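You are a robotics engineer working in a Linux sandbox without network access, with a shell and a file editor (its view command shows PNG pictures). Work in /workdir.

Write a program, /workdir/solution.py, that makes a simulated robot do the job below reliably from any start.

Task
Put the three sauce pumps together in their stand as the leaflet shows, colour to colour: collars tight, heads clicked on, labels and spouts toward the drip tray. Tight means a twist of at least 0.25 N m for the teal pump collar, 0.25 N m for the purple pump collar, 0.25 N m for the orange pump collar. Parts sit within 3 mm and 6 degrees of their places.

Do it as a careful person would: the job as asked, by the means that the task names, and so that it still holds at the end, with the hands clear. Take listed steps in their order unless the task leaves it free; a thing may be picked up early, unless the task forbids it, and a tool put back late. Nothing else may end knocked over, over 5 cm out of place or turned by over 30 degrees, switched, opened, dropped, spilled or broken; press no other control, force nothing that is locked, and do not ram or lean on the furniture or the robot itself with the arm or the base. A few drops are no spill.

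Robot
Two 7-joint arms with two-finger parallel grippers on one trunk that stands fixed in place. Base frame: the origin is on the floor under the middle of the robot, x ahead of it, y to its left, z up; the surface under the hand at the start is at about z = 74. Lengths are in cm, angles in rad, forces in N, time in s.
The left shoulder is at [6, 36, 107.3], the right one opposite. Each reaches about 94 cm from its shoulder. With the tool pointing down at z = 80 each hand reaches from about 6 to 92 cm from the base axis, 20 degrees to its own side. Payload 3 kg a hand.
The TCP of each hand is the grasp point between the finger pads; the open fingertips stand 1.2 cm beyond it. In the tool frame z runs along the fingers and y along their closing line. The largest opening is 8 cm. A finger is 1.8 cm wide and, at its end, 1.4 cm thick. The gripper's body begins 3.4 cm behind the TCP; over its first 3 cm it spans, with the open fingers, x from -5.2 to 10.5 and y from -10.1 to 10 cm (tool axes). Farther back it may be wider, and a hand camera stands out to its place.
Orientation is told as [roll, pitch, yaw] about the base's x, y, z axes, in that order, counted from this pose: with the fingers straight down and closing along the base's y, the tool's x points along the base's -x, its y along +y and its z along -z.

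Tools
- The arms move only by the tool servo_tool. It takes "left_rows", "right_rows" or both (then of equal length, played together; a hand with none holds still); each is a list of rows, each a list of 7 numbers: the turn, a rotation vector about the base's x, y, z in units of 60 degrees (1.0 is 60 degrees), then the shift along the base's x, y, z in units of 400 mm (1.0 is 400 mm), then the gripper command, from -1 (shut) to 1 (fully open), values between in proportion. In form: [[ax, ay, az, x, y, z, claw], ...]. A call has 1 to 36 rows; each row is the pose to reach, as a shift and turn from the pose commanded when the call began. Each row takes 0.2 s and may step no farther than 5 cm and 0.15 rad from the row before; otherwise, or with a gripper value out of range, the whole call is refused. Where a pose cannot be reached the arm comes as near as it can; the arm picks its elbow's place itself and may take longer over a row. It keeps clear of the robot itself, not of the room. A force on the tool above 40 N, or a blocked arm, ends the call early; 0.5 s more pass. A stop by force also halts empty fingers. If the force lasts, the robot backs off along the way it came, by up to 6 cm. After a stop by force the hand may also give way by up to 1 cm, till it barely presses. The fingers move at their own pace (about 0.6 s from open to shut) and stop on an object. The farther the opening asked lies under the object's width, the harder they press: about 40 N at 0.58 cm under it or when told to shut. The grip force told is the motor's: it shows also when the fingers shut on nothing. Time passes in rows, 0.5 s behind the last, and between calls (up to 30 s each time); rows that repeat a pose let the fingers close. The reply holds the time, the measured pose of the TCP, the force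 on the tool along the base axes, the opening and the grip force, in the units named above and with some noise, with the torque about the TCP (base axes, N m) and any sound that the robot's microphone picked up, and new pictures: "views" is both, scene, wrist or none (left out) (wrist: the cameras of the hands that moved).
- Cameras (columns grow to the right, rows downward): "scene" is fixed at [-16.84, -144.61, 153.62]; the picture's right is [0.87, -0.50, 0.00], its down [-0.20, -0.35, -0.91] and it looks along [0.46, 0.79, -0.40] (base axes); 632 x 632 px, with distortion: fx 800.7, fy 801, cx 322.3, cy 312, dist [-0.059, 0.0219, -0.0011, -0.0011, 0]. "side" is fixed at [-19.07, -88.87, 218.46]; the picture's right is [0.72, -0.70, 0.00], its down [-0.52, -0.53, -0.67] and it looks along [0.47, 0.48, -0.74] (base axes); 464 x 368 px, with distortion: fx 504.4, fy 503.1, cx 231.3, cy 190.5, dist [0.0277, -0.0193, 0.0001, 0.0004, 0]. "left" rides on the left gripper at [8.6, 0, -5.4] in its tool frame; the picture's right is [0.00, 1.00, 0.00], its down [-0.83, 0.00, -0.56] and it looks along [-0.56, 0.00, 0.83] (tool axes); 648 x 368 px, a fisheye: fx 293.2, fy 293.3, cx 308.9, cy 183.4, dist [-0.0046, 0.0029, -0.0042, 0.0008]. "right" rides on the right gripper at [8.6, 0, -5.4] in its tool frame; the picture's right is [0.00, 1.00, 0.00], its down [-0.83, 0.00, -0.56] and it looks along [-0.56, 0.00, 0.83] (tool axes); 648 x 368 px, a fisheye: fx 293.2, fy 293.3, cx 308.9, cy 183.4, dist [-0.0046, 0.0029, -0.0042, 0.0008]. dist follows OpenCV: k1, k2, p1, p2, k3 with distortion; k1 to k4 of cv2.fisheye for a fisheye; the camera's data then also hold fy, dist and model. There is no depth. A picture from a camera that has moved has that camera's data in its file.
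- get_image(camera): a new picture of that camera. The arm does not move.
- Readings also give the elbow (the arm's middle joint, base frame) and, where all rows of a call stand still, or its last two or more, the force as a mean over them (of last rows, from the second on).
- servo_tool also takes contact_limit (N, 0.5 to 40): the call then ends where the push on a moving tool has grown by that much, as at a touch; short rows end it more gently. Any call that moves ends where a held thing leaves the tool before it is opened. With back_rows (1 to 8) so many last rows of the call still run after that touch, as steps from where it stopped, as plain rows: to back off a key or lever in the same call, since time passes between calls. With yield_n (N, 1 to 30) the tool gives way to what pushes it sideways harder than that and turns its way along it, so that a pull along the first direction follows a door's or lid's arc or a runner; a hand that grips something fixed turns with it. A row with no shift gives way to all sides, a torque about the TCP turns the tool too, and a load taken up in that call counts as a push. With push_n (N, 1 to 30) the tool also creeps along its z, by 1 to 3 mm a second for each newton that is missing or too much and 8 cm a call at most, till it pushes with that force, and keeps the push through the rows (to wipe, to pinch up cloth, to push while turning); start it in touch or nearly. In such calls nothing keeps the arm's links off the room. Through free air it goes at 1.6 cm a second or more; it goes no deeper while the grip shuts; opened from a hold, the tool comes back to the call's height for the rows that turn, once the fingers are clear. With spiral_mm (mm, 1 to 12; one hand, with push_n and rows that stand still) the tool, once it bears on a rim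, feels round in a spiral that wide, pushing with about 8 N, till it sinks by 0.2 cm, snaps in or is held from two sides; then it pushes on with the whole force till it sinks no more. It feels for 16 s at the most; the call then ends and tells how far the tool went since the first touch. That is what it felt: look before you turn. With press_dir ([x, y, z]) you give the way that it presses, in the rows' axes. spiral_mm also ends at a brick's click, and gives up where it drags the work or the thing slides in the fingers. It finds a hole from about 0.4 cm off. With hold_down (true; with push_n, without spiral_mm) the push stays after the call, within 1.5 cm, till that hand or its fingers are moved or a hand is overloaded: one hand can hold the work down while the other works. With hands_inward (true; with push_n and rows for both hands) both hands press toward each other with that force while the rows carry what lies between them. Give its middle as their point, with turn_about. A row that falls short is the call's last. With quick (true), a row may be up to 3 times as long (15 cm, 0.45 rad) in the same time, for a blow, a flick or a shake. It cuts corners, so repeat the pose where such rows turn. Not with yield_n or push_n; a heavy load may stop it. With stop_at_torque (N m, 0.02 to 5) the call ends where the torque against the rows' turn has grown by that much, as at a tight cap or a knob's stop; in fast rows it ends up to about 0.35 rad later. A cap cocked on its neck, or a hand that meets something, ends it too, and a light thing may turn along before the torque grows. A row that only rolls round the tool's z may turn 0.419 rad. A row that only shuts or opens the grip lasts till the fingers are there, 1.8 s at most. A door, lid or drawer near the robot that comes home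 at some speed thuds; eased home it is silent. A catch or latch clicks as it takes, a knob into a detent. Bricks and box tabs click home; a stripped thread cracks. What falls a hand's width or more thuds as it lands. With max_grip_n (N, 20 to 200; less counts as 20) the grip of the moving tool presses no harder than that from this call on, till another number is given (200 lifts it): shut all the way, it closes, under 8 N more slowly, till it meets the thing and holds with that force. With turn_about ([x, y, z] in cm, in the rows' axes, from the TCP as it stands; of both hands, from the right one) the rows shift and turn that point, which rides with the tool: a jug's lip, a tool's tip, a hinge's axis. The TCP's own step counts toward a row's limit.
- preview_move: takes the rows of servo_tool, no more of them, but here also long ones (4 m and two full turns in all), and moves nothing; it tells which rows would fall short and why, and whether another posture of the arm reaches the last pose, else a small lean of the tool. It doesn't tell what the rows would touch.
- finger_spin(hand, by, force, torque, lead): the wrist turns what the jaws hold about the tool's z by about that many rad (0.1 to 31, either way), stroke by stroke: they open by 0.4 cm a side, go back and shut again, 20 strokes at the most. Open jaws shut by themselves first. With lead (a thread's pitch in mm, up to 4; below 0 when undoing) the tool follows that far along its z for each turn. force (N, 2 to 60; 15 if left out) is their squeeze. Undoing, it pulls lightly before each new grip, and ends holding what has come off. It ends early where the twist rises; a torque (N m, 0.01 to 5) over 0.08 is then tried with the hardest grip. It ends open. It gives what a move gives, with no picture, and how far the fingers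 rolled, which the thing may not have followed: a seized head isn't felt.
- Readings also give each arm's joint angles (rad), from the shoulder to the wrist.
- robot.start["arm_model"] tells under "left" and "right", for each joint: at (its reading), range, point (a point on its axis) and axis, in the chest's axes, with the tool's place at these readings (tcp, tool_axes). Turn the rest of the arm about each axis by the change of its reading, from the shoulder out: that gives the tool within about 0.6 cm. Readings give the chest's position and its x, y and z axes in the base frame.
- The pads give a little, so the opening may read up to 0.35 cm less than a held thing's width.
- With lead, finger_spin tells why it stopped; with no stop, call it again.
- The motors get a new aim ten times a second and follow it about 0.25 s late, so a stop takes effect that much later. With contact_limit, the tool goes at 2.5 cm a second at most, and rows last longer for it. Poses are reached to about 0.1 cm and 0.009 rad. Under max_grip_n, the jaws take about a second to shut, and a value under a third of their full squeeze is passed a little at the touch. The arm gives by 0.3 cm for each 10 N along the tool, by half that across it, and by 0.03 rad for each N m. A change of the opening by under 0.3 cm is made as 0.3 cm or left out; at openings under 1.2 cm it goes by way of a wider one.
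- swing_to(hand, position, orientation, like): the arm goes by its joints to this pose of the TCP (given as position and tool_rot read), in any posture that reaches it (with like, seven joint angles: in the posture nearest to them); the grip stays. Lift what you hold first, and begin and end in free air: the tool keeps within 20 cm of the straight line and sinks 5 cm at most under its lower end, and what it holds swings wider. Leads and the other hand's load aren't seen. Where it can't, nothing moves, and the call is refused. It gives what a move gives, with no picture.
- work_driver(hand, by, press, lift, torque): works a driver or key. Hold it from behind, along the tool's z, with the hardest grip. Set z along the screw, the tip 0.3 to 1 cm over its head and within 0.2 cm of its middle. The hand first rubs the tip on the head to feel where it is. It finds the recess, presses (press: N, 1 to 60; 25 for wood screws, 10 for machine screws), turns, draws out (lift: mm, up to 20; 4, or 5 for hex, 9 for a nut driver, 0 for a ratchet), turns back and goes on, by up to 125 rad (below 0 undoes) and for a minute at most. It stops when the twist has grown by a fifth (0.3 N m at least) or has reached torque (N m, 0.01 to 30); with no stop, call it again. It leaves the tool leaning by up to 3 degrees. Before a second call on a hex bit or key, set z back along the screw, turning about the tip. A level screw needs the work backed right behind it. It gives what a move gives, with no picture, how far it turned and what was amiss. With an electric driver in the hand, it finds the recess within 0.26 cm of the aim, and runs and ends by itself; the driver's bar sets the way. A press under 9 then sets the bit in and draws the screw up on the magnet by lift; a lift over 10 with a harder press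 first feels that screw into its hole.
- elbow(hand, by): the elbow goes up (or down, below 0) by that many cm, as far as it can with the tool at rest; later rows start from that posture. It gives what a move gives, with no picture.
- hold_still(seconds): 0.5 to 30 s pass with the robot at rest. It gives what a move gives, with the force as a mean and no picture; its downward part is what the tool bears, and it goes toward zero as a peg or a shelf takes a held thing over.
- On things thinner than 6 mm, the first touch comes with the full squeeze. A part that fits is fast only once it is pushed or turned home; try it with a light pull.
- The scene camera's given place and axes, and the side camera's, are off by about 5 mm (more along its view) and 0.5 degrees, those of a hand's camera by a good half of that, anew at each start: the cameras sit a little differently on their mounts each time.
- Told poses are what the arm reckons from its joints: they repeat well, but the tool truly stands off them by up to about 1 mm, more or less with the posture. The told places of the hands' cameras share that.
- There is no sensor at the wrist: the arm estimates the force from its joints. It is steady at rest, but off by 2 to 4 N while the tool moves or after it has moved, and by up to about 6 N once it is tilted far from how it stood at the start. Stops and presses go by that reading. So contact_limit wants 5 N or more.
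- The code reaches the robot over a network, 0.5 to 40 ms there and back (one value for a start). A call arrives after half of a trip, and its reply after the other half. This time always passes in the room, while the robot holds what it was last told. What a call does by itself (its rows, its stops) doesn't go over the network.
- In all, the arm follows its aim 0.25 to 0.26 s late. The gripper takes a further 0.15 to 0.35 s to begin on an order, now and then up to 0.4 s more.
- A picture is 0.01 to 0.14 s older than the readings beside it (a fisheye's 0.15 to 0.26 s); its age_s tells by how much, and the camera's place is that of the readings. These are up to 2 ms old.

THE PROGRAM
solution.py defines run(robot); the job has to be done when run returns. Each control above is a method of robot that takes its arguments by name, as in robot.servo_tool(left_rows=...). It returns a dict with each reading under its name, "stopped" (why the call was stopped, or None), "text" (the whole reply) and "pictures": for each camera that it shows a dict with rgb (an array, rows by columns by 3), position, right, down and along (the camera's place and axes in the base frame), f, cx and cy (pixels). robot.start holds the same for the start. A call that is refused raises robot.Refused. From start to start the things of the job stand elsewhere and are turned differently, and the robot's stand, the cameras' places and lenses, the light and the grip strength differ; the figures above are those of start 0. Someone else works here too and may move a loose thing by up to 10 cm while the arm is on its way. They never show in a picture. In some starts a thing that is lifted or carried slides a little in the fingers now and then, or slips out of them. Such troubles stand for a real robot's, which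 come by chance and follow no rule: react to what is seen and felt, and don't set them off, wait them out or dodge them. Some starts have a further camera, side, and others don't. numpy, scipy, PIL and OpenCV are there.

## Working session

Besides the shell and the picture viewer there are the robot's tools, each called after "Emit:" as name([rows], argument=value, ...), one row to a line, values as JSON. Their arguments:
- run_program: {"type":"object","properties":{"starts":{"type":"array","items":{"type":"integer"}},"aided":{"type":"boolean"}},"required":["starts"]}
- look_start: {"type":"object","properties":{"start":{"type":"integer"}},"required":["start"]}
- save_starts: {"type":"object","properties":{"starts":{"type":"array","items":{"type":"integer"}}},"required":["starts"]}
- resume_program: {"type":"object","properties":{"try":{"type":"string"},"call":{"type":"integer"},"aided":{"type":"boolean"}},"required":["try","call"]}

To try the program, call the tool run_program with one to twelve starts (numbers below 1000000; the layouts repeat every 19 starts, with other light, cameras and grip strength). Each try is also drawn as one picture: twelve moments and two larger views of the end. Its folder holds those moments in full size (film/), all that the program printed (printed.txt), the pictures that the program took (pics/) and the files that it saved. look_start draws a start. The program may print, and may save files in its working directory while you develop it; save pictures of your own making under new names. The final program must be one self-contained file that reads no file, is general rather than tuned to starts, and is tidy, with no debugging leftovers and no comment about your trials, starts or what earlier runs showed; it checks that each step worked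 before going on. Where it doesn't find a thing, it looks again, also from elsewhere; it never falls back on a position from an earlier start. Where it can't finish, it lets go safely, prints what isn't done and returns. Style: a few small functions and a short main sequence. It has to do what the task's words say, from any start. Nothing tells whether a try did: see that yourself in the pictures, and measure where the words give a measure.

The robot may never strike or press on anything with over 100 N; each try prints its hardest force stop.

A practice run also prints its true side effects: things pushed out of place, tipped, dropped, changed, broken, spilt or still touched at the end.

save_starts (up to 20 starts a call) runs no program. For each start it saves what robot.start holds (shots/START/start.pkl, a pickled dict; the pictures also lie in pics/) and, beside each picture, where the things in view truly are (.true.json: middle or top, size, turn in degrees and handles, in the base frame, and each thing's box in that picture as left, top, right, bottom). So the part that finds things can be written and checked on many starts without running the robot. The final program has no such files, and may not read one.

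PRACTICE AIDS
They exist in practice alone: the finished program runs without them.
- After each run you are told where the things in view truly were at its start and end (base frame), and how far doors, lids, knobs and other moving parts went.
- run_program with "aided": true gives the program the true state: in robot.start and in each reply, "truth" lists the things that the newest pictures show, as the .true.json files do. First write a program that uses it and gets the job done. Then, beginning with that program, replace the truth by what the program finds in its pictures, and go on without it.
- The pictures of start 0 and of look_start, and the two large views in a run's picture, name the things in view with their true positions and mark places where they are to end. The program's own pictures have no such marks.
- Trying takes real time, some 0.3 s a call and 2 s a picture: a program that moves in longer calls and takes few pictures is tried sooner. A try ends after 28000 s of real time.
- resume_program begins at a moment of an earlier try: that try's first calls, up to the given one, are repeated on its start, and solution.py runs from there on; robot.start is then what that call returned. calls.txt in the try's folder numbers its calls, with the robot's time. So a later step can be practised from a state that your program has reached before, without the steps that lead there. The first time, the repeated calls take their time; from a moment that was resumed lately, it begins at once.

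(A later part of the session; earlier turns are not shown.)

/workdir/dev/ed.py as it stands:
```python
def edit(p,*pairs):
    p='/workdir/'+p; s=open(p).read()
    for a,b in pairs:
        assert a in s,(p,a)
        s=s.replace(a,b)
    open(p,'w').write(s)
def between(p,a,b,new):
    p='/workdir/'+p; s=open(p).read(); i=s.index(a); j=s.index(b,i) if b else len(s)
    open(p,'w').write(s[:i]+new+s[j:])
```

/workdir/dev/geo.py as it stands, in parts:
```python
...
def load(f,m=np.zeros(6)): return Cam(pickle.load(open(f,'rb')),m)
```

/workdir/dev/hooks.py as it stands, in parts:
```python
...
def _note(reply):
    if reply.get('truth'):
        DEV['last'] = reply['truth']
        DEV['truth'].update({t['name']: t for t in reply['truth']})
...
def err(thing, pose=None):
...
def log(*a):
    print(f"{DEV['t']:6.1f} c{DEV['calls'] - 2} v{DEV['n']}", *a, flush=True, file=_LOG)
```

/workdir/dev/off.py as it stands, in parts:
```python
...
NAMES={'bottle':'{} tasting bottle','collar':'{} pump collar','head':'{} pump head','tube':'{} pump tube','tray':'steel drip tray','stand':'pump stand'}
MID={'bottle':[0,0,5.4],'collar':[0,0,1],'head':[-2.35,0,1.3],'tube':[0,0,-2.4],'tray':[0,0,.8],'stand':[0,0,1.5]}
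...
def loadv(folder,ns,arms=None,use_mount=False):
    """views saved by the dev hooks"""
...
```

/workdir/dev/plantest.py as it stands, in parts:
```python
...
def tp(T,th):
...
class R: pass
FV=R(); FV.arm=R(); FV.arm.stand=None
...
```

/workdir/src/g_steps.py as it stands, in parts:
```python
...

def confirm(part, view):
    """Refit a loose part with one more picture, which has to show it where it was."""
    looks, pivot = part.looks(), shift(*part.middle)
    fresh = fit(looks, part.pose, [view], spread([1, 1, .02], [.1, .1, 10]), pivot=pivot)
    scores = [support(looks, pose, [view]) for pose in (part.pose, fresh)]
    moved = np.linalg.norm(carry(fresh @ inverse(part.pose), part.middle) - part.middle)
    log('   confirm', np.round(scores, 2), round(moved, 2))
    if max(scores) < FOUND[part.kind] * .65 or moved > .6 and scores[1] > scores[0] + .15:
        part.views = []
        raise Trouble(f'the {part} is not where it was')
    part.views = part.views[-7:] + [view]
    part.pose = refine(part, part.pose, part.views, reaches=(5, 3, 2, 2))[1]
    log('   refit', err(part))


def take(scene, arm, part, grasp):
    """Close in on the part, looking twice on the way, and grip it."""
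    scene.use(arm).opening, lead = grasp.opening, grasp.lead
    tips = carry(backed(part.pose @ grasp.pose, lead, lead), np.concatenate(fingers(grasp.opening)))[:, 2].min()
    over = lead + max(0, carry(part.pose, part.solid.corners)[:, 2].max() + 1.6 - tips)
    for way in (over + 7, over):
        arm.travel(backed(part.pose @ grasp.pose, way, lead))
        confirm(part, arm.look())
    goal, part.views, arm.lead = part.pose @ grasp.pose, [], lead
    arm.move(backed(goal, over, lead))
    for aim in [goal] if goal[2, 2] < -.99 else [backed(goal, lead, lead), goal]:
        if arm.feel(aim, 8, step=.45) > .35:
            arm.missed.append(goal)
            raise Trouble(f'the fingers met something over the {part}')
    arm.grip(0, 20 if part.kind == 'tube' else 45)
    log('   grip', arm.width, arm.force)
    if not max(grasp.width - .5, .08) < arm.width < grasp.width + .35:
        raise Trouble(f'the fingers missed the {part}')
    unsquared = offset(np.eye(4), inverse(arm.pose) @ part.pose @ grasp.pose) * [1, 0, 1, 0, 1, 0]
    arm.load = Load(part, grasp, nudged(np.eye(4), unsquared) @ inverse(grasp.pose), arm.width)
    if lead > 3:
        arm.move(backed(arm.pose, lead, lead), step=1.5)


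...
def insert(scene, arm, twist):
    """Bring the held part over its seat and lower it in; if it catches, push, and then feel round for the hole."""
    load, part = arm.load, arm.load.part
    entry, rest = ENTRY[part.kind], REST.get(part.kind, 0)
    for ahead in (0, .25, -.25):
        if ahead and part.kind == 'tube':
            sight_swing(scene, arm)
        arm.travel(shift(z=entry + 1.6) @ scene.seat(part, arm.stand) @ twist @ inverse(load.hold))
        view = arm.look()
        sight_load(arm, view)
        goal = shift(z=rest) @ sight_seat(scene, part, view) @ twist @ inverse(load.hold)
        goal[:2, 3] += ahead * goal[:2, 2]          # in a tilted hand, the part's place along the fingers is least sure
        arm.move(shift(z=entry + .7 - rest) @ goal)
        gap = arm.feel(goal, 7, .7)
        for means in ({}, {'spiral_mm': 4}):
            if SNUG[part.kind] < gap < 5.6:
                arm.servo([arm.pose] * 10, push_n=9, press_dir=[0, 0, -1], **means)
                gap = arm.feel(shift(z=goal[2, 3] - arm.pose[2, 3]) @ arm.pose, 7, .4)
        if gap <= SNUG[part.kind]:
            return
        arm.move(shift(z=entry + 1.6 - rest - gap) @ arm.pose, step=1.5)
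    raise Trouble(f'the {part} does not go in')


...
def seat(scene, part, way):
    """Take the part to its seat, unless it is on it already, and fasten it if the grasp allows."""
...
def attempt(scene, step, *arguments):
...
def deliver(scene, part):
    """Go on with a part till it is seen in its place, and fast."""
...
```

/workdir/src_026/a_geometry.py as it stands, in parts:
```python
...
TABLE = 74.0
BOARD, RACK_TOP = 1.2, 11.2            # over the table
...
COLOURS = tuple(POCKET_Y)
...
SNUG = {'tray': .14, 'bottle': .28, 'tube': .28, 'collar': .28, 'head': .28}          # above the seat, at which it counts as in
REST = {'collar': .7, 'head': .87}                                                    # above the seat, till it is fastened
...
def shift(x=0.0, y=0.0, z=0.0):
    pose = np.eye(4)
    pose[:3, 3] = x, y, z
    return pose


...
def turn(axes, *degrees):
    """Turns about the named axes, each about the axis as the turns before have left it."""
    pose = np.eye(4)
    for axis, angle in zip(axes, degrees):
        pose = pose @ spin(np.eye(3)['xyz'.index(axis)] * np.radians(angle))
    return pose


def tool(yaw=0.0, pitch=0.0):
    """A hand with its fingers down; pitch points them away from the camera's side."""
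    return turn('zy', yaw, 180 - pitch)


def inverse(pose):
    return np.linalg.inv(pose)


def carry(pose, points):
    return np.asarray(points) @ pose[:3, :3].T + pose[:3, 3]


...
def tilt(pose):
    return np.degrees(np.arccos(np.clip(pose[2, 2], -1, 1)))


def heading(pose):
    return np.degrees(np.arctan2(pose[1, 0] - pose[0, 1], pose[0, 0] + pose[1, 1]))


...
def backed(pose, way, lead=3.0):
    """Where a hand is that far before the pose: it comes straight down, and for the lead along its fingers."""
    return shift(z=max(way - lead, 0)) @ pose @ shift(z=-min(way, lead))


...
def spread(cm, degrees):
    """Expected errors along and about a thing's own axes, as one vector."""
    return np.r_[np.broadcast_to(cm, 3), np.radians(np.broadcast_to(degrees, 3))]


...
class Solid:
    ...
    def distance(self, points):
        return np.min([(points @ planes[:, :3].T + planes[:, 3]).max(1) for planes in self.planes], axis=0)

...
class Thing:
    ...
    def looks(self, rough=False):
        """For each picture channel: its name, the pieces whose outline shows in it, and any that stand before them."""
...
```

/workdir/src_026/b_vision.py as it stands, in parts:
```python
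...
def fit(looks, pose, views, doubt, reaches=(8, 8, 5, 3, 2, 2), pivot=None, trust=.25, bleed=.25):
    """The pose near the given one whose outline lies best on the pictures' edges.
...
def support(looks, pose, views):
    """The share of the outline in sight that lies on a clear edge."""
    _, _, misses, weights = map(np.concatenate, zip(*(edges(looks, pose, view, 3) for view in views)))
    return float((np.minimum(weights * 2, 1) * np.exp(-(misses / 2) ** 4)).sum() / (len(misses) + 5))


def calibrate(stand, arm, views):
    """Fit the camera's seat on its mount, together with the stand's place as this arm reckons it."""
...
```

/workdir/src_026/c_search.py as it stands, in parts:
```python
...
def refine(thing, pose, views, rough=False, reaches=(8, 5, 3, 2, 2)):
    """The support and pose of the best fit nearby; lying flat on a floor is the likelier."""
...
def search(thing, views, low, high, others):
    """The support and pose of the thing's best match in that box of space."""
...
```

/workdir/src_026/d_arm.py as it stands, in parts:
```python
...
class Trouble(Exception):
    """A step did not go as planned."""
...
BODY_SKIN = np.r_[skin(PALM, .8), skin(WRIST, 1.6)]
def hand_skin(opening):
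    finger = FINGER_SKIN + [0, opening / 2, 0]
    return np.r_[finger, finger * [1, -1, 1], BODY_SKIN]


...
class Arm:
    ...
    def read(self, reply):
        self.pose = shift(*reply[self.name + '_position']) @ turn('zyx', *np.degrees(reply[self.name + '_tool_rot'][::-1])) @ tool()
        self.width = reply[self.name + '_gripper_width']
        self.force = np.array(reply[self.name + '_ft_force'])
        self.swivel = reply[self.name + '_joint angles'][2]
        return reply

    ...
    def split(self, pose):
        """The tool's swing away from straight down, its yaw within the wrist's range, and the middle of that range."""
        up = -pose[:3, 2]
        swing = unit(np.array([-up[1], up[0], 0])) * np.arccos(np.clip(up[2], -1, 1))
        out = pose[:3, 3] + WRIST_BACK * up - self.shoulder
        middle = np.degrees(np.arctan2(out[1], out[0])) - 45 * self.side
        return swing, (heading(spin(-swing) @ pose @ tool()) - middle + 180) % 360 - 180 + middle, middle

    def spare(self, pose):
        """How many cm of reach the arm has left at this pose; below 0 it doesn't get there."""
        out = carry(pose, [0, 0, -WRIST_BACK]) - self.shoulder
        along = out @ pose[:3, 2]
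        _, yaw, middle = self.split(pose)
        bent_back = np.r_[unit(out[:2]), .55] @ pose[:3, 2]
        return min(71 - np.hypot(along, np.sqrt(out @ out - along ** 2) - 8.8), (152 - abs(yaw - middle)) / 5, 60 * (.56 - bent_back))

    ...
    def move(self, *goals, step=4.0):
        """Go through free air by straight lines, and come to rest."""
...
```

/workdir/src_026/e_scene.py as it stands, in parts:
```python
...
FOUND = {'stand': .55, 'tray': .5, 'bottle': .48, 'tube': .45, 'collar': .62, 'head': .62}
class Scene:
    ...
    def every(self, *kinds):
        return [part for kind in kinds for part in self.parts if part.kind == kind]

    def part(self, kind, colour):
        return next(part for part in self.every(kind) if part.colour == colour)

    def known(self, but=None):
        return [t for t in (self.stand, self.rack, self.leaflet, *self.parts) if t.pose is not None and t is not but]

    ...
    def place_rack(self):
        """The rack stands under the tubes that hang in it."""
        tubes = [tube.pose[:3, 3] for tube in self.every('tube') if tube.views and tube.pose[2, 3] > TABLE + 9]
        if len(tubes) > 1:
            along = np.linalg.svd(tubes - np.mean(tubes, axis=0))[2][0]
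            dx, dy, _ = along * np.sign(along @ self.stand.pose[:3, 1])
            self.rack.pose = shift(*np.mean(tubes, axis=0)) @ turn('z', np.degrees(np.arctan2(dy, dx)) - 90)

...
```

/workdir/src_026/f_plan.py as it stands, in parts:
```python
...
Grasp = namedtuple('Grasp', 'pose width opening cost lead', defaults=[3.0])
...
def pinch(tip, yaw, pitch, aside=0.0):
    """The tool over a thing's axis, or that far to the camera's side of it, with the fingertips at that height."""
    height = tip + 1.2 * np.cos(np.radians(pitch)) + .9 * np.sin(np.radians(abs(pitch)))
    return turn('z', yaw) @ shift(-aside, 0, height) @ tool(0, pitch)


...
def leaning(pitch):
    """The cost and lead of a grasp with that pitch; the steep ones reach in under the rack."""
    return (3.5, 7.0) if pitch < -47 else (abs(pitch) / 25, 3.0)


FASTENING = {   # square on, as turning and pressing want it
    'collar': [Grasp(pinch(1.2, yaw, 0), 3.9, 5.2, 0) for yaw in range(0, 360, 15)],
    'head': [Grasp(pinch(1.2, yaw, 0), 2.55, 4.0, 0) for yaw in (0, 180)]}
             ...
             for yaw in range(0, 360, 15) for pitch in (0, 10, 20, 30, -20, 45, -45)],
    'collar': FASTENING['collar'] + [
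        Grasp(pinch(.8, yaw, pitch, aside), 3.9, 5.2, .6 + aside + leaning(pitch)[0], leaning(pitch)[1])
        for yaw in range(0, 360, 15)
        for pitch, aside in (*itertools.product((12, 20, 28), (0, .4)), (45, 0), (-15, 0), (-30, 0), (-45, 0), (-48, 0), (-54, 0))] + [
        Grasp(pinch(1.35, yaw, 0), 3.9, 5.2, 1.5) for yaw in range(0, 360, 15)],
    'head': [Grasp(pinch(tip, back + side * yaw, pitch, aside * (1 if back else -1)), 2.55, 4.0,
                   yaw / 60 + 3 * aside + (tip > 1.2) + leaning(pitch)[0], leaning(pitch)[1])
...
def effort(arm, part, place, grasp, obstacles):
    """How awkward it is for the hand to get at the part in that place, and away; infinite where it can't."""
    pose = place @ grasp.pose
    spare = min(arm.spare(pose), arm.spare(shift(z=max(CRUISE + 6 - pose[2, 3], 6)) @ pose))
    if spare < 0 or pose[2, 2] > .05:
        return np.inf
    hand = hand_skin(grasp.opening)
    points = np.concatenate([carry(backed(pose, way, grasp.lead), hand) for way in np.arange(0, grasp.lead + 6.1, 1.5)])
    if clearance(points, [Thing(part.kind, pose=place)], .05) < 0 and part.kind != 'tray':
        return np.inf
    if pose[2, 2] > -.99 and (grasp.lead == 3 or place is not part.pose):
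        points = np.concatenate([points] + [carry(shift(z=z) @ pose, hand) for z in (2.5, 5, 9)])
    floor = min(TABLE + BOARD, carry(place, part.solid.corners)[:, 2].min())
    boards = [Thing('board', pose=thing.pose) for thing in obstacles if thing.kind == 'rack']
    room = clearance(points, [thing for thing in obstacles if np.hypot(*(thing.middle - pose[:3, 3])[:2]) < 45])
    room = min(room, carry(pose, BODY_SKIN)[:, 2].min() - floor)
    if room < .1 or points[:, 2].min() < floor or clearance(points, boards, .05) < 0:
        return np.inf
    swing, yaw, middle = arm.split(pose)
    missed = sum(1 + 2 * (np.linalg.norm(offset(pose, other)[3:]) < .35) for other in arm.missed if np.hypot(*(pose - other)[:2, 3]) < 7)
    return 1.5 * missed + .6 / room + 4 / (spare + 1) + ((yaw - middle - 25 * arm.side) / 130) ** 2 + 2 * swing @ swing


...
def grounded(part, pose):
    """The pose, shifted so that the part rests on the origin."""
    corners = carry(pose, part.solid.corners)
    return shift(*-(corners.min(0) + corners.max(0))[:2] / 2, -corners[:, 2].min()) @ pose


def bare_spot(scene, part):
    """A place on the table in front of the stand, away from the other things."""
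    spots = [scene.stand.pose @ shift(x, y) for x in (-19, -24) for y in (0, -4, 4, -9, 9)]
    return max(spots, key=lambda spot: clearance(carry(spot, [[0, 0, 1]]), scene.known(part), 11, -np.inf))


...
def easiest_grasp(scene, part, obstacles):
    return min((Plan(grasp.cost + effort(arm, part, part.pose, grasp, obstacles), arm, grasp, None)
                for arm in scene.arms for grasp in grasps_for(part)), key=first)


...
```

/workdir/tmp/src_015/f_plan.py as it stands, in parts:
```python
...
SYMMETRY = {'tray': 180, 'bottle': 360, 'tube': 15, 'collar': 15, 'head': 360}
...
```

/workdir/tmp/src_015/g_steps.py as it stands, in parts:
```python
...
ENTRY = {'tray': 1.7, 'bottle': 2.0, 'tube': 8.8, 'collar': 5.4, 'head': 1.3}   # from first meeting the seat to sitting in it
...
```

```bash
cd /workdir && cat > tmp/perch.py <<'E'
exec(open('/workdir/dev/off.py').read())
import re
rows=[]
for folder in sorted(glob.glob('/workdir/runs/02[69]_start*')):
    L=open(folder+'/log.txt').read().split('\n')
    for i,l in enumerate(L[:-6]):
        m=re.search(r' v(\d+)    let go .*\] \[([^\]]*)\] yaw (\S+) tilt',l); m2=re.search(r'seat (\w+) (collar|head)',L[i+1])
        if m and m2:
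            c=np.array(m.group(2).split(),float)
            if c[2]<84: continue
            n=int(m.group(1)); colour,kind=m2.groups()
            V,arms=loadv(folder,[n,n+1,n+2],use_mount=True)
            th=Thing(kind,colour,shift(*c)@turn('z',float(m.group(3)))@shift(*-np.array(MID[kind])))
            t=V[-1].T[NAMES[kind].format(colour)]
            out=[]
            for meth in range(3):
                p=th.pose
                for k in (2,3):
                    p=refine(th,p,V[:k],reaches=(5,3,2,2))[1] if meth==0 else fit(th.looks(),p,V[:k],spread([.3,.3,.15],[1.5,1.5,6]) if meth==1 else spread([.3,.3,.06],[.7,.7,6]),(5,3,2,2))
                out+=[*(carry(p,MID[kind])-t['centre']),tilt(p)]
            rows.append(out); print(folder[-12:],n,kind,np.array(out),c-t['centre'],t['tilt'])
rows=np.array(rows); print(np.sqrt((rows**2).mean(0))); print(abs(rows).max(0))
E
export OMP_NUM_THREADS=1 OPENBLAS_NUM_THREADS=1; python tmp/perch.py
```

```text
026_start134 60 collar [-0.01  0.08  0.12  3.61 -0.01  0.09  0.1   0.23  0.    0.09  0.07  0.05] [ 0.    0.   -0.01] 0
026_start134 67 collar [-0.11  0.05  0.18  0.51 -0.11  0.05  0.18  0.21 -0.11  0.05  0.18  0.07] [-0.07  0.09  0.15] 0
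026_start134 70 collar [-0.01  0.03  0.04  0.21 -0.01  0.03  0.04  0.15 -0.01  0.03  0.03  0.06] [-0.04  0.05  0.  ] 0
026_start134 77 collar [-0.01  0.06  0.15  0.83 -0.01  0.05  0.15  0.13  0.    0.04  0.12  0.04] [ 0.12  0.19 -0.01] 0
026_start136 106 collar [ 0.05 -0.05  0.08  0.56  0.05 -0.05  0.07  0.23  0.07 -0.05  0.05  0.04] [ 0.13  0.03 -0.04] 0
026_start142 56 collar [0.01 0.1  0.14 0.49 0.01 0.1  0.14 0.09 0.01 0.1  0.14 0.04] [0.05 0.17 0.05] 0
026_start142 63 collar [0.04 0.1  0.13 0.68 0.04 0.1  0.13 0.19 0.04 0.1  0.12 0.06] [0.11 0.17 0.04] 0
026_start144 66 collar [ 0.05 -0.01  0.11  4.37  0.05  0.    0.1   0.17  0.06  0.    0.07  0.01] [ 0.09 -0.09  0.01] 0
026_start144 77 collar [-0.19 -0.04  0.12  2.22 -0.19 -0.04  0.12  0.18 -0.19 -0.05  0.09  0.07] [0.01 0.07 0.02] 0
026_start144 80 collar [-0.11 -0.04 -0.01  0.85 -0.11 -0.04 -0.01  0.09 -0.11 -0.04 -0.01  0.03] [-0.09 -0.02  0.  ] 0
026_start150 52 collar [ 0.08  0.1  -0.19  0.42  0.06  0.07 -0.12  0.2   0.01  0.03 -0.02  0.13] [-0.02  0.    0.03] 0
026_start150 59 collar [ 0.01 -0.16 -0.18  0.74  0.01 -0.15 -0.16  0.29 -0.02 -0.11 -0.07  0.05] [ 0.01 -0.02  0.  ] 0
026_start150 66 collar [-0.12 -0.08  0.13  1.63 -0.12 -0.08  0.13  0.48 -0.1  -0.09  0.08  0.1 ] [-0.02  0.05 -0.04] 0
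029_start152 60 collar [ 0.09  0.01 -0.04  0.61  0.07  0.   -0.01  0.3   0.04 -0.01  0.06  0.12] [ 0.03 -0.02  0.09] 0
029_start152 63 collar [-0.06 -0.07  0.11  4.06 -0.06 -0.05  0.1   0.48 -0.06 -0.05  0.07  0.1 ] [-0.11 -0.09  0.01] 0
029_start152 72 collar [-0.02  0.02 -0.06  1.63 -0.01  0.02 -0.06  0.24 -0.02  0.01 -0.05  0.06] [-0.05  0.   -0.03] 0
029_start154 83 collar [-0.12  0.01  0.02  1.36 -0.11  0.01  0.01  0.4  -0.1   0.01 -0.    0.1 ] [ 0.    0.04 -0.03] 0
029_start156 60 collar [-0.02  0.1   0.01  1.63 -0.02  0.1   0.02  0.79 -0.03  0.09  0.03  0.2 ] [-0.02  0.1   0.04] 0
029_start156 67 collar [-0.04 -0.03  0.1   0.7  -0.04 -0.03  0.1   0.34 -0.03 -0.03  0.09  0.08] [0.03 0.04 0.01] 0
029_start156 74 collar [-0.04 -0.04  0.11  0.22 -0.03 -0.04  0.11  0.05 -0.03 -0.04  0.09  0.01] [0.03 0.02 0.02] 0
029_start157 64 collar [ 0.11 -0.13 -0.15  4.04  0.1  -0.12 -0.14  0.5   0.09 -0.07 -0.05  0.11] [0.09 0.   0.  ] 0
029_start160 60 collar [0.01 0.02 0.1  6.02 0.02 0.04 0.07 0.19 0.03 0.04 0.05 0.05] [ 0.04 -0.04 -0.01] 0
029_start160 71 collar [-0.05  0.02  0.1   1.31 -0.05  0.02  0.11  0.45 -0.04  0.02  0.09  0.13] [0.05 0.09 0.03] 0
029_start162 71 collar [-0.02  0.04 -0.01  2.77 -0.01  0.05 -0.02  0.35 -0.01  0.05 -0.01  0.1 ] [0.01 0.03 0.  ] 0
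029_start162 78 collar [ 0.03 -0.06  0.08  0.61  0.03 -0.06  0.08  0.03  0.03 -0.06  0.07  0.05] [ 0.07  0.02 -0.01] 0
029_start164 64 collar [ 0.17  0.1  -0.21  1.85  0.11  0.05 -0.08  0.58  0.05 -0.02  0.09  0.26] [-0.03 -0.07  0.17] 0
029_start164 67 collar [ 0.07 -0.05  0.24  0.48  0.08 -0.05  0.22  0.07  0.09 -0.07  0.09  0.11] [ 0.07 -0.21 -0.02] 0
029_start164 74 collar [ 0.11  0.02 -0.11  0.85  0.11  0.02 -0.11  0.36  0.11  0.02 -0.11  0.09] [ 0.16 -0.02 -0.1 ] 0
029_start164 92 collar [ 0.04 -0.04  0.01  1.25  0.04 -0.04  0.01  0.3   0.05 -0.05 -0.02  0.04] [ 0.14  0.03 -0.1 ] 0
029_start165 68 collar [ 0.03 -0.    0.07  1.08  0.03  0.    0.06  0.57  0.05  0.01  0.04  0.18] [ 0.12  0.14 -0.04] 0
029_start165 71 collar [ 0.07 -0.16 -0.16  1.06  0.07 -0.16 -0.15  0.59  0.04 -0.12 -0.07  0.05] [ 0.08 -0.06  0.  ] 0
029_start165 78 collar [-0.01 -0.04  0.11  0.77 -0.01 -0.04  0.11  0.32 -0.01 -0.05  0.1   0.09] [0.06 0.04 0.03] 0
029_start166 85 collar [ 0.05 -0.   -0.08  0.73  0.04 -0.01 -0.06  0.24  0.02 -0.03 -0.02  0.06] [ 0.02 -0.03  0.01] 0
029_start168 86 collar [0.07 0.1  0.04 2.01 0.07 0.1  0.03 0.41 0.07 0.1  0.02 0.09] [ 0.08  0.07 -0.01] 0
029_start168 97 collar [-0.04 -0.01  0.18  0.96 -0.04 -0.01  0.17  0.17 -0.03 -0.02  0.15  0.04] [0.08 0.1  0.02] 0
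029_start170 71 collar [-0.02  0.07 -0.04  1.17 -0.01  0.06 -0.06  0.35  0.    0.05 -0.09  0.09] [-0.07 -0.02 -0.1 ] 0
[0.07 0.07 0.12 2.01 0.07 0.07 0.11 0.35 0.06 0.06 0.08 0.1 ]
[0.19 0.16 0.24 6.02 0.19 0.16 0.22 0.79 0.19 0.12 0.18 0.26]
```

```bash
cd /workdir && python - <<'E'
exec(open('dev/ed.py').read())
between('src/g_steps.py','def confirm(part, view):','def take(scene','''def confirm(part, view):
    """Refit a loose part with one more picture, which has to show it about where it was."""
    looks, was = part.looks(), part.pose
    fresh = fit(looks, was, [view], spread([1, 1, .02], [.1, .1, 10]), pivot=shift(*part.middle))
    old, new = (support(looks, pose, [view]) for pose in (was, fresh))
    moved = np.linalg.norm(carry(fresh @ inverse(was), part.middle) - part.middle)
    log('   confirm', np.round([old, new], 2), round(moved, 2))
    if max(old, new) < FOUND[part.kind] * .65 or moved > .6 and new > old + .15:
        part.views = []
        raise Trouble(f'the {part} is not where it was')
    if len(part.views) > 2 and moved > .25 and new > old + .25:     # nudged since the older pictures
        part.pose, part.views = fresh, []
    part.views = part.views[-7:] + [view]
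    if part.kind in REST and was[2, 3] > TABLE + 8:                 # held by its pump
        pose = fit(looks, part.pose, part.views, spread([.3, .3, .06], [1, 1, 6]), (5, 3, 2, 2))
    else:
        pose = refine(part, part.pose, part.views, reaches=(5, 3, 2, 2))[1]
    is_round = SYMMETRY[part.kind] < 90                             # its turn can't be seen, so the planned one stays
    part.pose = pose @ turn('z', -heading(inverse(was) @ pose)) if is_round else pose
    log('   refit', err(part))


''')
edit('src/g_steps.py',
('''    entry, rest = ENTRY[part.kind], REST.get(part.kind, 0)
''','''    entry, rest, snug = ENTRY[part.kind], REST.get(part.kind, 0), SNUG[part.kind]
    enough = snug + .2 if part.kind == 'collar' else snug           # its thread draws a collar down the rest
'''),
('''        for means in ({}, {'spiral_mm': 4}):
            if SNUG[part.kind] < gap < 5.6:''','''        for least, means in ((snug, {}), (enough, {'spiral_mm': 4})):
            if least < gap < 5.6:'''),
('if gap <= SNUG[part.kind]:','if gap <= enough:'))
edit('src/f_plan.py',('for z in (2.5, 5, 9)]','for z in (1.5, 3, 4.5, 6, 9)]'))
E
cat > tmp/under.py <<'E'
import sys; A=sys.argv[1:]; sys.argv=[sys.argv[0],'[]']
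exec(open('/workdir/dev/plantest.py').read())
kind=A[0]
for s in eval(A[1]):
    T=pickle.load(open(f'/workdir/data/truth{s}.pkl','rb')); r=R(); r.start=pickle.load(open(f'/workdir/shots/{s}/start.pkl','rb'))
    sc=Scene(r)
    for b,c in zip(sc.every('bottle'),COLOURS): b.colour=c
    for th in [sc.stand]+sc.parts: th.pose=tp(T,th); th.views=[FV]
    sc.leaflet.pose=sc.stand.pose; sc.place_rack(); part=sc.part(kind,'teal')
    for p in sc.parts:
        if p is not part and not (kind=='collar' and p.kind=='head' and p.colour=='teal'): p.pose=sc.seat(p); p.seated=True
    if kind=='collar':
        for p in sc.every('head'): p.pose=tp(T,p); p.seated=False
    sc.arms=[sc.right]
    print('layout',s,'rack',sc.rack.pose[:3,3])
    for y in (9,6,3,0,-3,-6,-9):
        row=[]
        for x in (-5,-4,-3,-2,-1,0,1,2,3,4):
            part.pose=sc.rack.pose@shift(x,y,BOARD-RACK_TOP)@turn('z',float(A[2]) if len(A)>2 else 0)
            w=easiest_grasp(sc,part,sc.known(part))
            row.append(f"{w.cost:4.1f}/{tilt(w.grasp.pose@tool()):2.0f}" if w.cost<99 else '   -   ')
        print(f'{y:3d}',*row,flush=True)
E
export OMP_NUM_THREADS=1 OPENBLAS_NUM_THREADS=1; (python tmp/under.py collar '[10]' > tmp/u1.txt &) ; python tmp/under.py collar '[18]'; sleep 3; cat tmp/u1.txt
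```

```text
layout 18 rack [ 77.8 -24.   85.2]
  9  7.7/45  7.7/45  9.4/48    -       -       -       -       -       -       -   
  6  4.3/28  5.0/30  5.9/30  8.2/48  9.4/54 11.6/54    -       -       -       -   
  3  3.6/28  5.0/30  6.0/30  7.9/48  8.7/54 11.8/54    -       -       -       -   
  0  3.9/28  5.1/30  6.1/30  8.0/48  8.9/54 11.0/54    -       -       -       -   
 -3  3.8/28  5.2/30  6.2/30  7.6/48  8.4/54 10.5/54    -       -       -       -   
 -6  4.2/28  5.4/30  6.3/30  7.8/48  8.4/54 10.6/54    -       -       -       -   
 -9  3.6/28  5.5/30  8.1/54 11.7/54    -       -       -       -       -       -   
layout 10 rack [ 82.77 -29.1   85.2 ]
  9  6.6/30  7.7/45  9.5/48    -       -       -       -       -       -       -   
  6  4.2/28  5.2/30  6.2/30  8.5/48 10.2/54 12.4/54    -       -       -       -   
  3  3.7/28  5.3/30  6.3/30  8.2/48  9.0/54 12.9/54    -       -       -       -   
  0  4.0/28  5.4/30  6.4/30  8.4/48  9.2/54 11.3/54    -       -       -       -   
 -3  3.8/28  5.6/30  6.6/30  7.8/48  8.6/54 10.7/54    -       -       -       -   
 -6  4.2/28  5.8/30  6.7/30  8.0/48  8.7/54 10.8/54    -       -       -       -   
 -9  3.6/28  6.0/30  8.3/54 11.8/54    -       -       -       -       -       -   
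```

```bash
cd /workdir && python - <<'E'
exec(open('dev/ed.py').read())
between('src/f_plan.py',"    'collar': FASTENING['collar'] + [","    'head': [Grasp(pinch(tip, back",'''    'collar': FASTENING['collar'] + [
        Grasp(pinch(tip, yaw, pitch, aside), 3.9, 5.2, .6 + abs(aside) + (tip > 1) + leaning(pitch)[0], leaning(pitch)[1])
        for yaw in range(0, 360, 15)
        for tip, pitch, aside in (*itertools.product([.8], (12, 20, 28), (0, .4)), (1.35, 0, 0), (1.3, -61, -.8), (.8, -54, -.9),
                                  *itertools.product([.8], (45, -15, -30, -45, -48, -54), [0]))],
''')
edit('src/g_steps.py',('''    if lead > 3:
        arm.move(backed(arm.pose, lead, lead), step=1.5)
''','''    if lead > 3:                    # out from under the rack, where it could not be put back from above
        arm.load.origin = shift(*bare_spot(scene, part)[:3, 3]) @ grounded(part, part.pose)
        arm.move(backed(arm.pose, lead, lead), step=1.5)
'''))
E
export OMP_NUM_THREADS=1 OPENBLAS_NUM_THREADS=1; (python tmp/under.py collar '[10]' > tmp/u1.txt &) ; python tmp/under.py collar '[18]'; sleep 3; cat tmp/u1.txt
```

```text
layout 18 rack [ 77.8 -24.   85.2]
  9  7.7/45  7.7/45  9.4/48 10.6/54    -       -       -       -       -       -   
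  6  4.3/28  5.0/30  5.9/30  8.2/48  9.4/54 10.4/54 12.5/54    -       -       -   
  3  3.6/28  5.0/30  6.0/30  7.9/48  8.7/54  9.6/54 12.7/54    -       -       -   
  0  3.9/28  5.1/30  6.1/30  8.0/48  8.9/54  9.8/54 11.9/54    -       -       -   
 -3  3.8/28  5.2/30  6.2/30  7.6/48  8.4/54  9.3/54 11.4/54    -       -       -   
 -6  4.2/28  5.4/30  6.3/30  7.8/48  8.4/54  9.3/54 11.5/54    -       -       -   
 -9  3.6/28  5.5/30  8.1/54  9.3/54    -       -       -       -       -       -   
layout 10 rack [ 82.77 -29.1   85.2 ]
  9  6.6/30  7.7/45  9.5/48 11.2/54    -       -       -       -       -       -   
  6  4.2/28  5.2/30  6.2/30  8.5/48  9.8/54 11.1/54 13.3/54    -       -       -   
  3  3.7/28  5.3/30  6.3/30  8.2/48  9.0/54  9.9/54 13.8/54    -       -       -   
  0  4.0/28  5.4/30  6.4/30  8.4/48  9.2/54 10.1/54 12.2/54    -       -       -   
 -3  3.8/28  5.6/30  6.6/30  7.8/48  8.6/54  9.5/54 11.6/54    -       -       -   
 -6  4.2/28  5.8/30  6.7/30  8.0/48  8.7/54  9.6/54 11.7/54    -       -       -   
 -9  3.6/28  6.0/30  8.3/54  9.4/54    -       -       -       -       -       -   
```

```bash
cd /workdir && cat > tmp/u2.py <<'E'
import sys; sys.argv=[sys.argv[0],'[]']
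exec(open('/workdir/dev/plantest.py').read())
r=R(); r.start=pickle.load(open(f'/workdir/shots/0/start.pkl','rb')); sc=Scene(r); arm=sc.right
for rx,ry in ((82.8,-29),(77.8,-24),(77.8,-39)):
  rack=Thing('rack',pose=shift(rx,ry,85.2))
  for x,y in ((1,-6),(2,-6),(2,0)):
    for tip,pitch,aside in ((1.3,-61,-.8),(1.1,-58,-.9),(1.2,-58,-.9)):
      best=[]
      for yaw in (150,165,180,195,210):
        G=rack.pose@shift(x,y,-10)@pinch(tip,yaw,pitch,aside); pts=hand_skin(5.2)
        d=rack.solid.distance(carry(inverse(rack.pose)@G,pts)); k=d.argmin()
        best.append((round(d[k],2),yaw,pts[k].round(1).tolist(),round(arm.spare(G),1),round(arm.spare(shift(z=20)@G),1),round(carry(G,BODY_SKIN)[:,2].min()-75.2,2)))
      print(rx,ry,x,y,pitch,tip,max(best))
E
python tmp/u2.py
```

```text
82.8 -29 1 -6 -61 1.3 (np.float64(0.66), 165, [5.3, -0.6, -6.2], np.float64(0.5), np.float64(0.5), np.float64(0.21))
82.8 -29 1 -6 -58 1.1 (np.float64(0.37), 165, [5.3, -0.6, -6.2], np.float64(3.4), np.float64(3.4), np.float64(0.37))
82.8 -29 1 -6 -58 1.2 (np.float64(0.4), 165, [5.3, -0.6, -6.2], np.float64(3.4), np.float64(3.4), np.float64(0.47))
82.8 -29 2 -6 -61 1.3 (np.float64(0.07), 165, [4.4, -0.6, -6.2], np.float64(0.5), np.float64(0.5), np.float64(0.21))
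82.8 -29 2 -6 -58 1.1 (np.float64(-0.19), 165, [4.4, -0.6, -6.2], np.float64(3.4), np.float64(3.4), np.float64(0.37))
82.8 -29 2 -6 -58 1.2 (np.float64(-0.19), 165, [4.4, -0.6, -6.2], np.float64(3.4), np.float64(3.4), np.float64(0.47))
82.8 -29 2 0 -61 1.3 (np.float64(0.33), 180, [5.3, -0.6, -6.2], np.float64(-2.5), np.float64(-2.5), np.float64(0.21))
82.8 -29 2 0 -58 1.1 (np.float64(0.1), 180, [4.4, 0.4, -6.2], np.float64(0.5), np.float64(0.5), np.float64(0.37))
82.8 -29 2 0 -58 1.2 (np.float64(0.1), 180, [4.4, 0.4, -6.2], np.float64(0.5), np.float64(0.5), np.float64(0.47))
77.8 -24 1 -6 -61 1.3 (np.float64(0.66), 165, [5.3, -0.6, -6.2], np.float64(2.6), np.float64(2.6), np.float64(0.21))
77.8 -24 1 -6 -58 1.1 (np.float64(0.37), 165, [5.3, -0.6, -6.2], np.float64(5.4), np.float64(5.4), np.float64(0.37))
77.8 -24 1 -6 -58 1.2 (np.float64(0.4), 165, [5.3, -0.6, -6.2], np.float64(5.4), np.float64(5.4), np.float64(0.47))
77.8 -24 2 -6 -61 1.3 (np.float64(0.07), 165, [4.4, -0.6, -6.2], np.float64(2.5), np.float64(2.5), np.float64(0.21))
77.8 -24 2 -6 -58 1.1 (np.float64(-0.19), 165, [4.4, -0.6, -6.2], np.float64(5.3), np.float64(5.3), np.float64(0.37))
77.8 -24 2 -6 -58 1.2 (np.float64(-0.19), 165, [4.4, -0.6, -6.2], np.float64(5.3), np.float64(5.3), np.float64(0.47))
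77.8 -24 2 0 -61 1.3 (np.float64(0.33), 180, [5.3, -0.6, -6.2], np.float64(-1.7), np.float64(-1.7), np.float64(0.21))
77.8 -24 2 0 -58 1.1 (np.float64(0.1), 180, [4.4, 0.4, -6.2], np.float64(1.4), np.float64(1.4), np.float64(0.37))
77.8 -24 2 0 -58 1.2 (np.float64(0.1), 180, [4.4, 0.4, -6.2], np.float64(1.4), np.float64(1.4), np.float64(0.47))
77.8 -39 1 -6 -61 1.3 (np.float64(0.66), 165, [5.3, -0.6, -6.2], np.float64(-2.0), np.float64(-2.0), np.float64(0.21))
77.8 -39 1 -6 -58 1.1 (np.float64(0.37), 165, [5.3, -0.6, -6.2], np.float64(1.1), np.float64(1.1), np.float64(0.37))
77.8 -39 1 -6 -58 1.2 (np.float64(0.4), 165, [5.3, -0.6, -6.2], np.float64(1.1), np.float64(1.1), np.float64(0.47))
77.8 -39 2 -6 -61 1.3 (np.float64(0.07), 165, [4.4, -0.6, -6.2], np.float64(-2.0), np.float64(-2.0), np.float64(0.21))
77.8 -39 2 -6 -58 1.1 (np.float64(-0.19), 165, [4.4, -0.6, -6.2], np.float64(1.1), np.float64(1.1), np.float64(0.37))
77.8 -39 2 -6 -58 1.2 (np.float64(-0.19), 165, [4.4, -0.6, -6.2], np.float64(1.1), np.float64(1.1), np.float64(0.47))
77.8 -39 2 0 -61 1.3 (np.float64(0.33), 180, [5.3, -0.6, -6.2], np.float64(-2.8), np.float64(-2.8), np.float64(0.21))
77.8 -39 2 0 -58 1.1 (np.float64(0.1), 180, [4.4, 0.4, -6.2], np.float64(0.3), np.float64(0.3), np.float64(0.37))
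77.8 -39 2 0 -58 1.2 (np.float64(0.1), 180, [4.4, 0.4, -6.2], np.float64(0.3), np.float64(0.3), np.float64(0.47))
```

```bash
cd /workdir && python - <<'E'
exec(open('dev/ed.py').read())
edit('src/f_plan.py',('(1.3, -61, -.8)','(1.1, -58, -.9)'))
E
cat > dev/resume.py <<'E'

def run(robot):
    """Resume with the state told by hand: STATE = dict(stand=(x,y), rack=(x,y,yaw), seated=[...], loose={name:(x,y,z)})"""
    _note(robot.start)
    scene = Scene(robot)
    scene.stand.pose = scene.leaflet.pose = shift(*STATE['stand'], TABLE)
    scene.rack.pose = shift(*STATE['rack'][:2], TABLE + RACK_TOP) @ turn('z', STATE['rack'][2])
    for b, c in zip(scene.every('bottle'), COLOURS): b.colour = c
    for arm in scene.arms:
        arm.opening = max(arm.width, 1)
        arm.stand = scene.stand.pose
    for p in scene.parts:
        if str(p) not in STATE['loose']:
            p.pose, p.seated, p.labelled, p.fastened = scene.seat(p), True, True, True
        else:
            p.pose = shift(*STATE['loose'][str(p)])
    for arm in scene.arms[:STATE.get('arms', 2)]:
        scene.calibrate(arm)
    for p in scene.parts:
        if not p.seated and str(p) in STATE.get('do', STATE['loose']):
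            if not p.views: attempt(scene, Scene.find, p)
    for p in scene.parts:
        if not p.seated and str(p) in STATE.get('do', STATE['loose']):
            deliver(scene, p)
    attempt(scene, park)
    print([str(p) for p in scene.parts if not p.seated])
E
cat > tmp/state.py <<'E'
STATE = dict(stand=(72, 1), rack=(82.77, -29.1, 2), arms=1, do=['teal collar'],
             loose={'teal collar': (83.5, -35.3, 75.2), 'teal head': (68.5, -20, 75.2), 'purple head': (66.2, -29.7, 75.2), 'orange head': (66.5, -37.5, 75.2)})
E
./build.sh dev/hooks.py dev/resume.py tmp/state.py; export OMP_NUM_THREADS=1; python tmp/under.py collar '[10]'
```

```text
1507 solution.py
layout 10 rack [ 82.77 -29.1   85.2 ]
  9  6.6/30  7.7/45  9.5/48 11.2/54    -       -       -       -       -       -   
  6  4.2/28  5.2/30  6.2/30  8.5/48  9.8/54 11.1/54 13.3/54    -       -       -   
  3  3.7/28  5.3/30  6.3/30  8.2/48  9.0/54  9.9/54 13.5/58    -       -       -   
  0  4.0/28  5.4/30  6.4/30  8.4/48  9.2/54 10.1/54 12.2/54    -       -       -   
 -3  3.8/28  5.6/30  6.6/30  7.8/48  8.6/54  9.5/54 11.6/54    -       -       -   
 -6  4.2/28  5.8/30  6.7/30  8.0/48  8.7/54  9.6/54 11.7/54    -       -       -   
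 -9  3.6/28  6.0/30  8.3/54  9.4/54    -       -       -       -       -       -   
```

Emit:
resume_program(try="029_start162", call=282, aided=true)

```text
start 162: the program ran to its end; ended at 1121 s after 211 calls; force stops 0; side effects: none; picture: runs/030_start162/film.png
truly, at the start (base frame, cm): teal tasting bottle middle [80.5, 42.2, 80.6], turned -102.0 degrees; teal pump tube middle [83.0, -36.9, 82.8], turned 92.0 degrees; purple tasting bottle middle [79.4, 25.1, 80.6], turned 2.0 degrees; purple pump tube middle [82.5, -21.3, 82.8], turned 92.0 degrees; orange tasting bottle middle [71.3, 40.8, 80.6], turned -170.0 degrees; orange pump tube middle [82.8, -29.1, 82.8], turned 92.0 degrees; steel drip tray middle [63.7, 35.6, 76.0], turned -83.0 degrees; teal pump collar middle [74.8, -31.2, 76.2], turned -59.0 degrees; teal pump head middle [67.3, -21.7, 76.5], turned -147.0 degrees; purple pump collar middle [72.3, -38.2, 76.2], turned 100.0 degrees; purple pump head middle [63.9, -29.7, 76.5], turned -88.0 degrees; orange pump collar middle [74.2, -16.3, 75.8], turned 134.0 degrees; orange pump head middle [64.2, -37.5, 76.5], turned -88.0 degrees; grey parts board middle [72.3, -29.4, 79.6], turned -88.0 degrees; grey bottle board middle [72.6, 31.9, 74.6], turned -87.0 degrees; pump stand middle [72.0, 1.0, 75.5], turned -90.0 degrees
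truly, at the end (base frame, cm): teal tasting bottle middle [75.2, 9.5, 80.4], turned -90.0 degrees; teal pump tube middle [75.1, 9.5, 83.4], turned 118.0 degrees; purple tasting bottle middle [75.1, 1.0, 80.4], turned -89.0 degrees; purple pump tube middle [75.1, 1.0, 83.4], turned 109.0 degrees; orange tasting bottle middle [75.1, -7.4, 80.4], turned -90.0 degrees; orange pump tube middle [75.0, -7.4, 83.4], turned 94.0 degrees; steel drip tray middle [68.3, 0.9, 75.8], turned -90.0 degrees; teal pump collar middle [83.5, -35.3, 76.2], turned -66.0 degrees; teal pump head middle [67.3, -21.7, 76.5], turned -147.0 degrees; purple pump collar middle [75.1, 1.0, 85.4], turned -76.0 degrees; purple pump head middle [63.9, -29.7, 76.5], turned -88.0 degrees; orange pump collar middle [75.1, -7.4, 85.4], turned -105.0 degrees; orange pump head middle [64.2, -37.5, 76.5], turned -88.0 degrees; grey bottle board middle [72.6, 31.9, 74.6], turned -87.0 degrees; grey parts board middle [72.3, -29.4, 79.6], turned -88.0 degrees
the teal collar is not where it was
the teal collar is not where it was
the teal collar is not where it was
the teal collar is not where it was
the teal collar is not where it was
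the teal collar is not where it was
['teal collar', 'orange head', 'purple head', 'teal head']
```

```bash
cd /workdir && cut -c1-200 runs/030_start162/log.txt | head -30
```

```text
 694.3 c-1 v0       [right p=[ 80.99 -30.48  95.71] w=7.98 F=[-1.8 -0.1 -1.4]] ['taken']
 694.3 c0 v0       [left p=[ 45.01  47.99 105.01] w=5.19 F=[ 0.7  2.  -0.3]] ['taken']
 707.4 c8 v4 calibrated right [71.97  1.   75.49] yaw -0.0 tilt 0.0 ERR [-0.03  0.   -0.01] yaw -0.0 truetilt 0 [ 0.1   0.36 -0.73 -0.15 -0.18 -0.19] 0.72192384685686
 726.2 c18 v9 scan teal collar 0.58 [ 83.51 -35.28  76.2 ] yaw -3.5 tilt 0.0 ERR [0.01 0.02 0.  ] yaw 0.0 truetilt 0
 741.7 c26 v13   near teal collar 0.53 [ 83.52 -35.3   76.2 ] yaw -10.0 tilt 0.0 ERR [0.02 0.   0.  ] yaw 0.0 truetilt 0
 759.4 c36 v18 scan teal collar 0.73 [ 83.53 -35.34  76.2 ] yaw 3.0 tilt 0.0 ERR [ 0.03 -0.04  0.  ] yaw 0.0 truetilt 0
 759.4 c36 v18 seat teal collar right 14.0 (array([-0.2 , -0.92,  0.  ]), np.float64(168.0484090255284)) (array([-0.24, -0.91,  0.  ]), np.float64(164.99764117531143))
 767.4 c38 v19    confirm [0.37 0.38] 0.07
 767.4 c38 v19 TROUBLE the teal collar is not where it was
 771.4 c41 v19       [right p=[ 74.77 -33.49  94.4 ] w=5.19 F=[-2.3  2.7  0.9]] ['right hand out of reach, approached as far as the arm can: row 1']
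 771.4 c41 v19    elbow -0.449
 787.2 c50 v23       [right p=[ 77.31 -35.32  95.65] w=7.98 F=[-1.6  2.2 -1.1]] ['right hand out of reach, approached as far as the arm can: row 1']
 787.2 c50 v23    elbow -0.417
 790.9 c52 v24 scan teal collar 0.58 [ 83.49 -35.28  76.2 ] yaw -120.7 tilt 0.0 ERR [-0.01  0.02  0.  ] yaw 0.0 truetilt 0
 806.4 c60 v28   near teal collar 0.53 [ 83.48 -35.31  76.2 ] yaw -3.5 tilt 0.0 ERR [-0.02 -0.01  0.  ] yaw 0.0 truetilt 0
 823.4 c70 v33 scan teal collar 0.72 [ 83.53 -35.33  76.2 ] yaw 1.9 tilt 0.0 ERR [ 0.03 -0.03  0.  ] yaw 0.0 truetilt 0
 823.4 c70 v33 seat teal collar right 14.2 (array([-0.21, -0.92,  0.  ]), np.float64(166.86523643789053)) (array([-0.24, -0.91,  0.  ]), np.float64(164.99764117531143))
 838.0 c73 v34    confirm [0.36 0.38] 0.07
 838.0 c73 v34 TROUBLE the teal collar is not where it was
 858.8 c85 v39 scan teal collar 0.59 [ 83.51 -35.29  76.2 ] yaw -2.2 tilt 0.0 ERR [0.01 0.01 0.  ] yaw 0.0 truetilt 0
 874.4 c93 v43   near teal collar 0.53 [ 83.49 -35.31  76.2 ] yaw 76.1 tilt 0.0 ERR [-0.01 -0.01  0.  ] yaw 0.0 truetilt 0
 891.4 c103 v48 scan teal collar 0.74 [ 83.55 -35.34  76.2 ] yaw 1.4 tilt 0.0 ERR [ 0.05 -0.04  0.  ] yaw 0.0 truetilt 0
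 891.4 c103 v48 seat teal collar right 14.3 (array([-0.22, -0.92,  0.  ]), np.float64(166.43518394170738)) (array([-0.24, -0.91,  0.  ]), np.float64(164.99764117531143))
 906.0 c106 v49    confirm [0.36 0.38] 0.08
 906.0 c106 v49 TROUBLE the teal collar is not where it was
 927.1 c118 v54 scan teal collar 0.58 [ 83.51 -35.29  76.2 ] yaw -6.3 tilt 0.0 ERR [0.01 0.01 0.  ] yaw 0.0 truetilt 0
 942.6 c126 v58   near teal collar 0.53 [ 83.51 -35.31  76.2 ] yaw -14.4 tilt 0.0 ERR [ 0.01 -0.01  0.  ] yaw 0.0 truetilt 0
 959.6 c136 v63 scan teal collar 0.73 [ 83.55 -35.35  76.2 ] yaw 0.5 tilt 0.0 ERR [ 0.05 -0.05  0.  ] yaw 0.0 truetilt 0
 959.6 c136 v63 seat teal collar right 14.6 (array([-0.24, -0.91,  0.  ]), np.float64(165.4875403539476)) (array([-0.24, -0.91,  0.  ]), np.float64(164.99764117531143))
 974.3 c139 v64    confirm [0.29 0.38] 0.1
```

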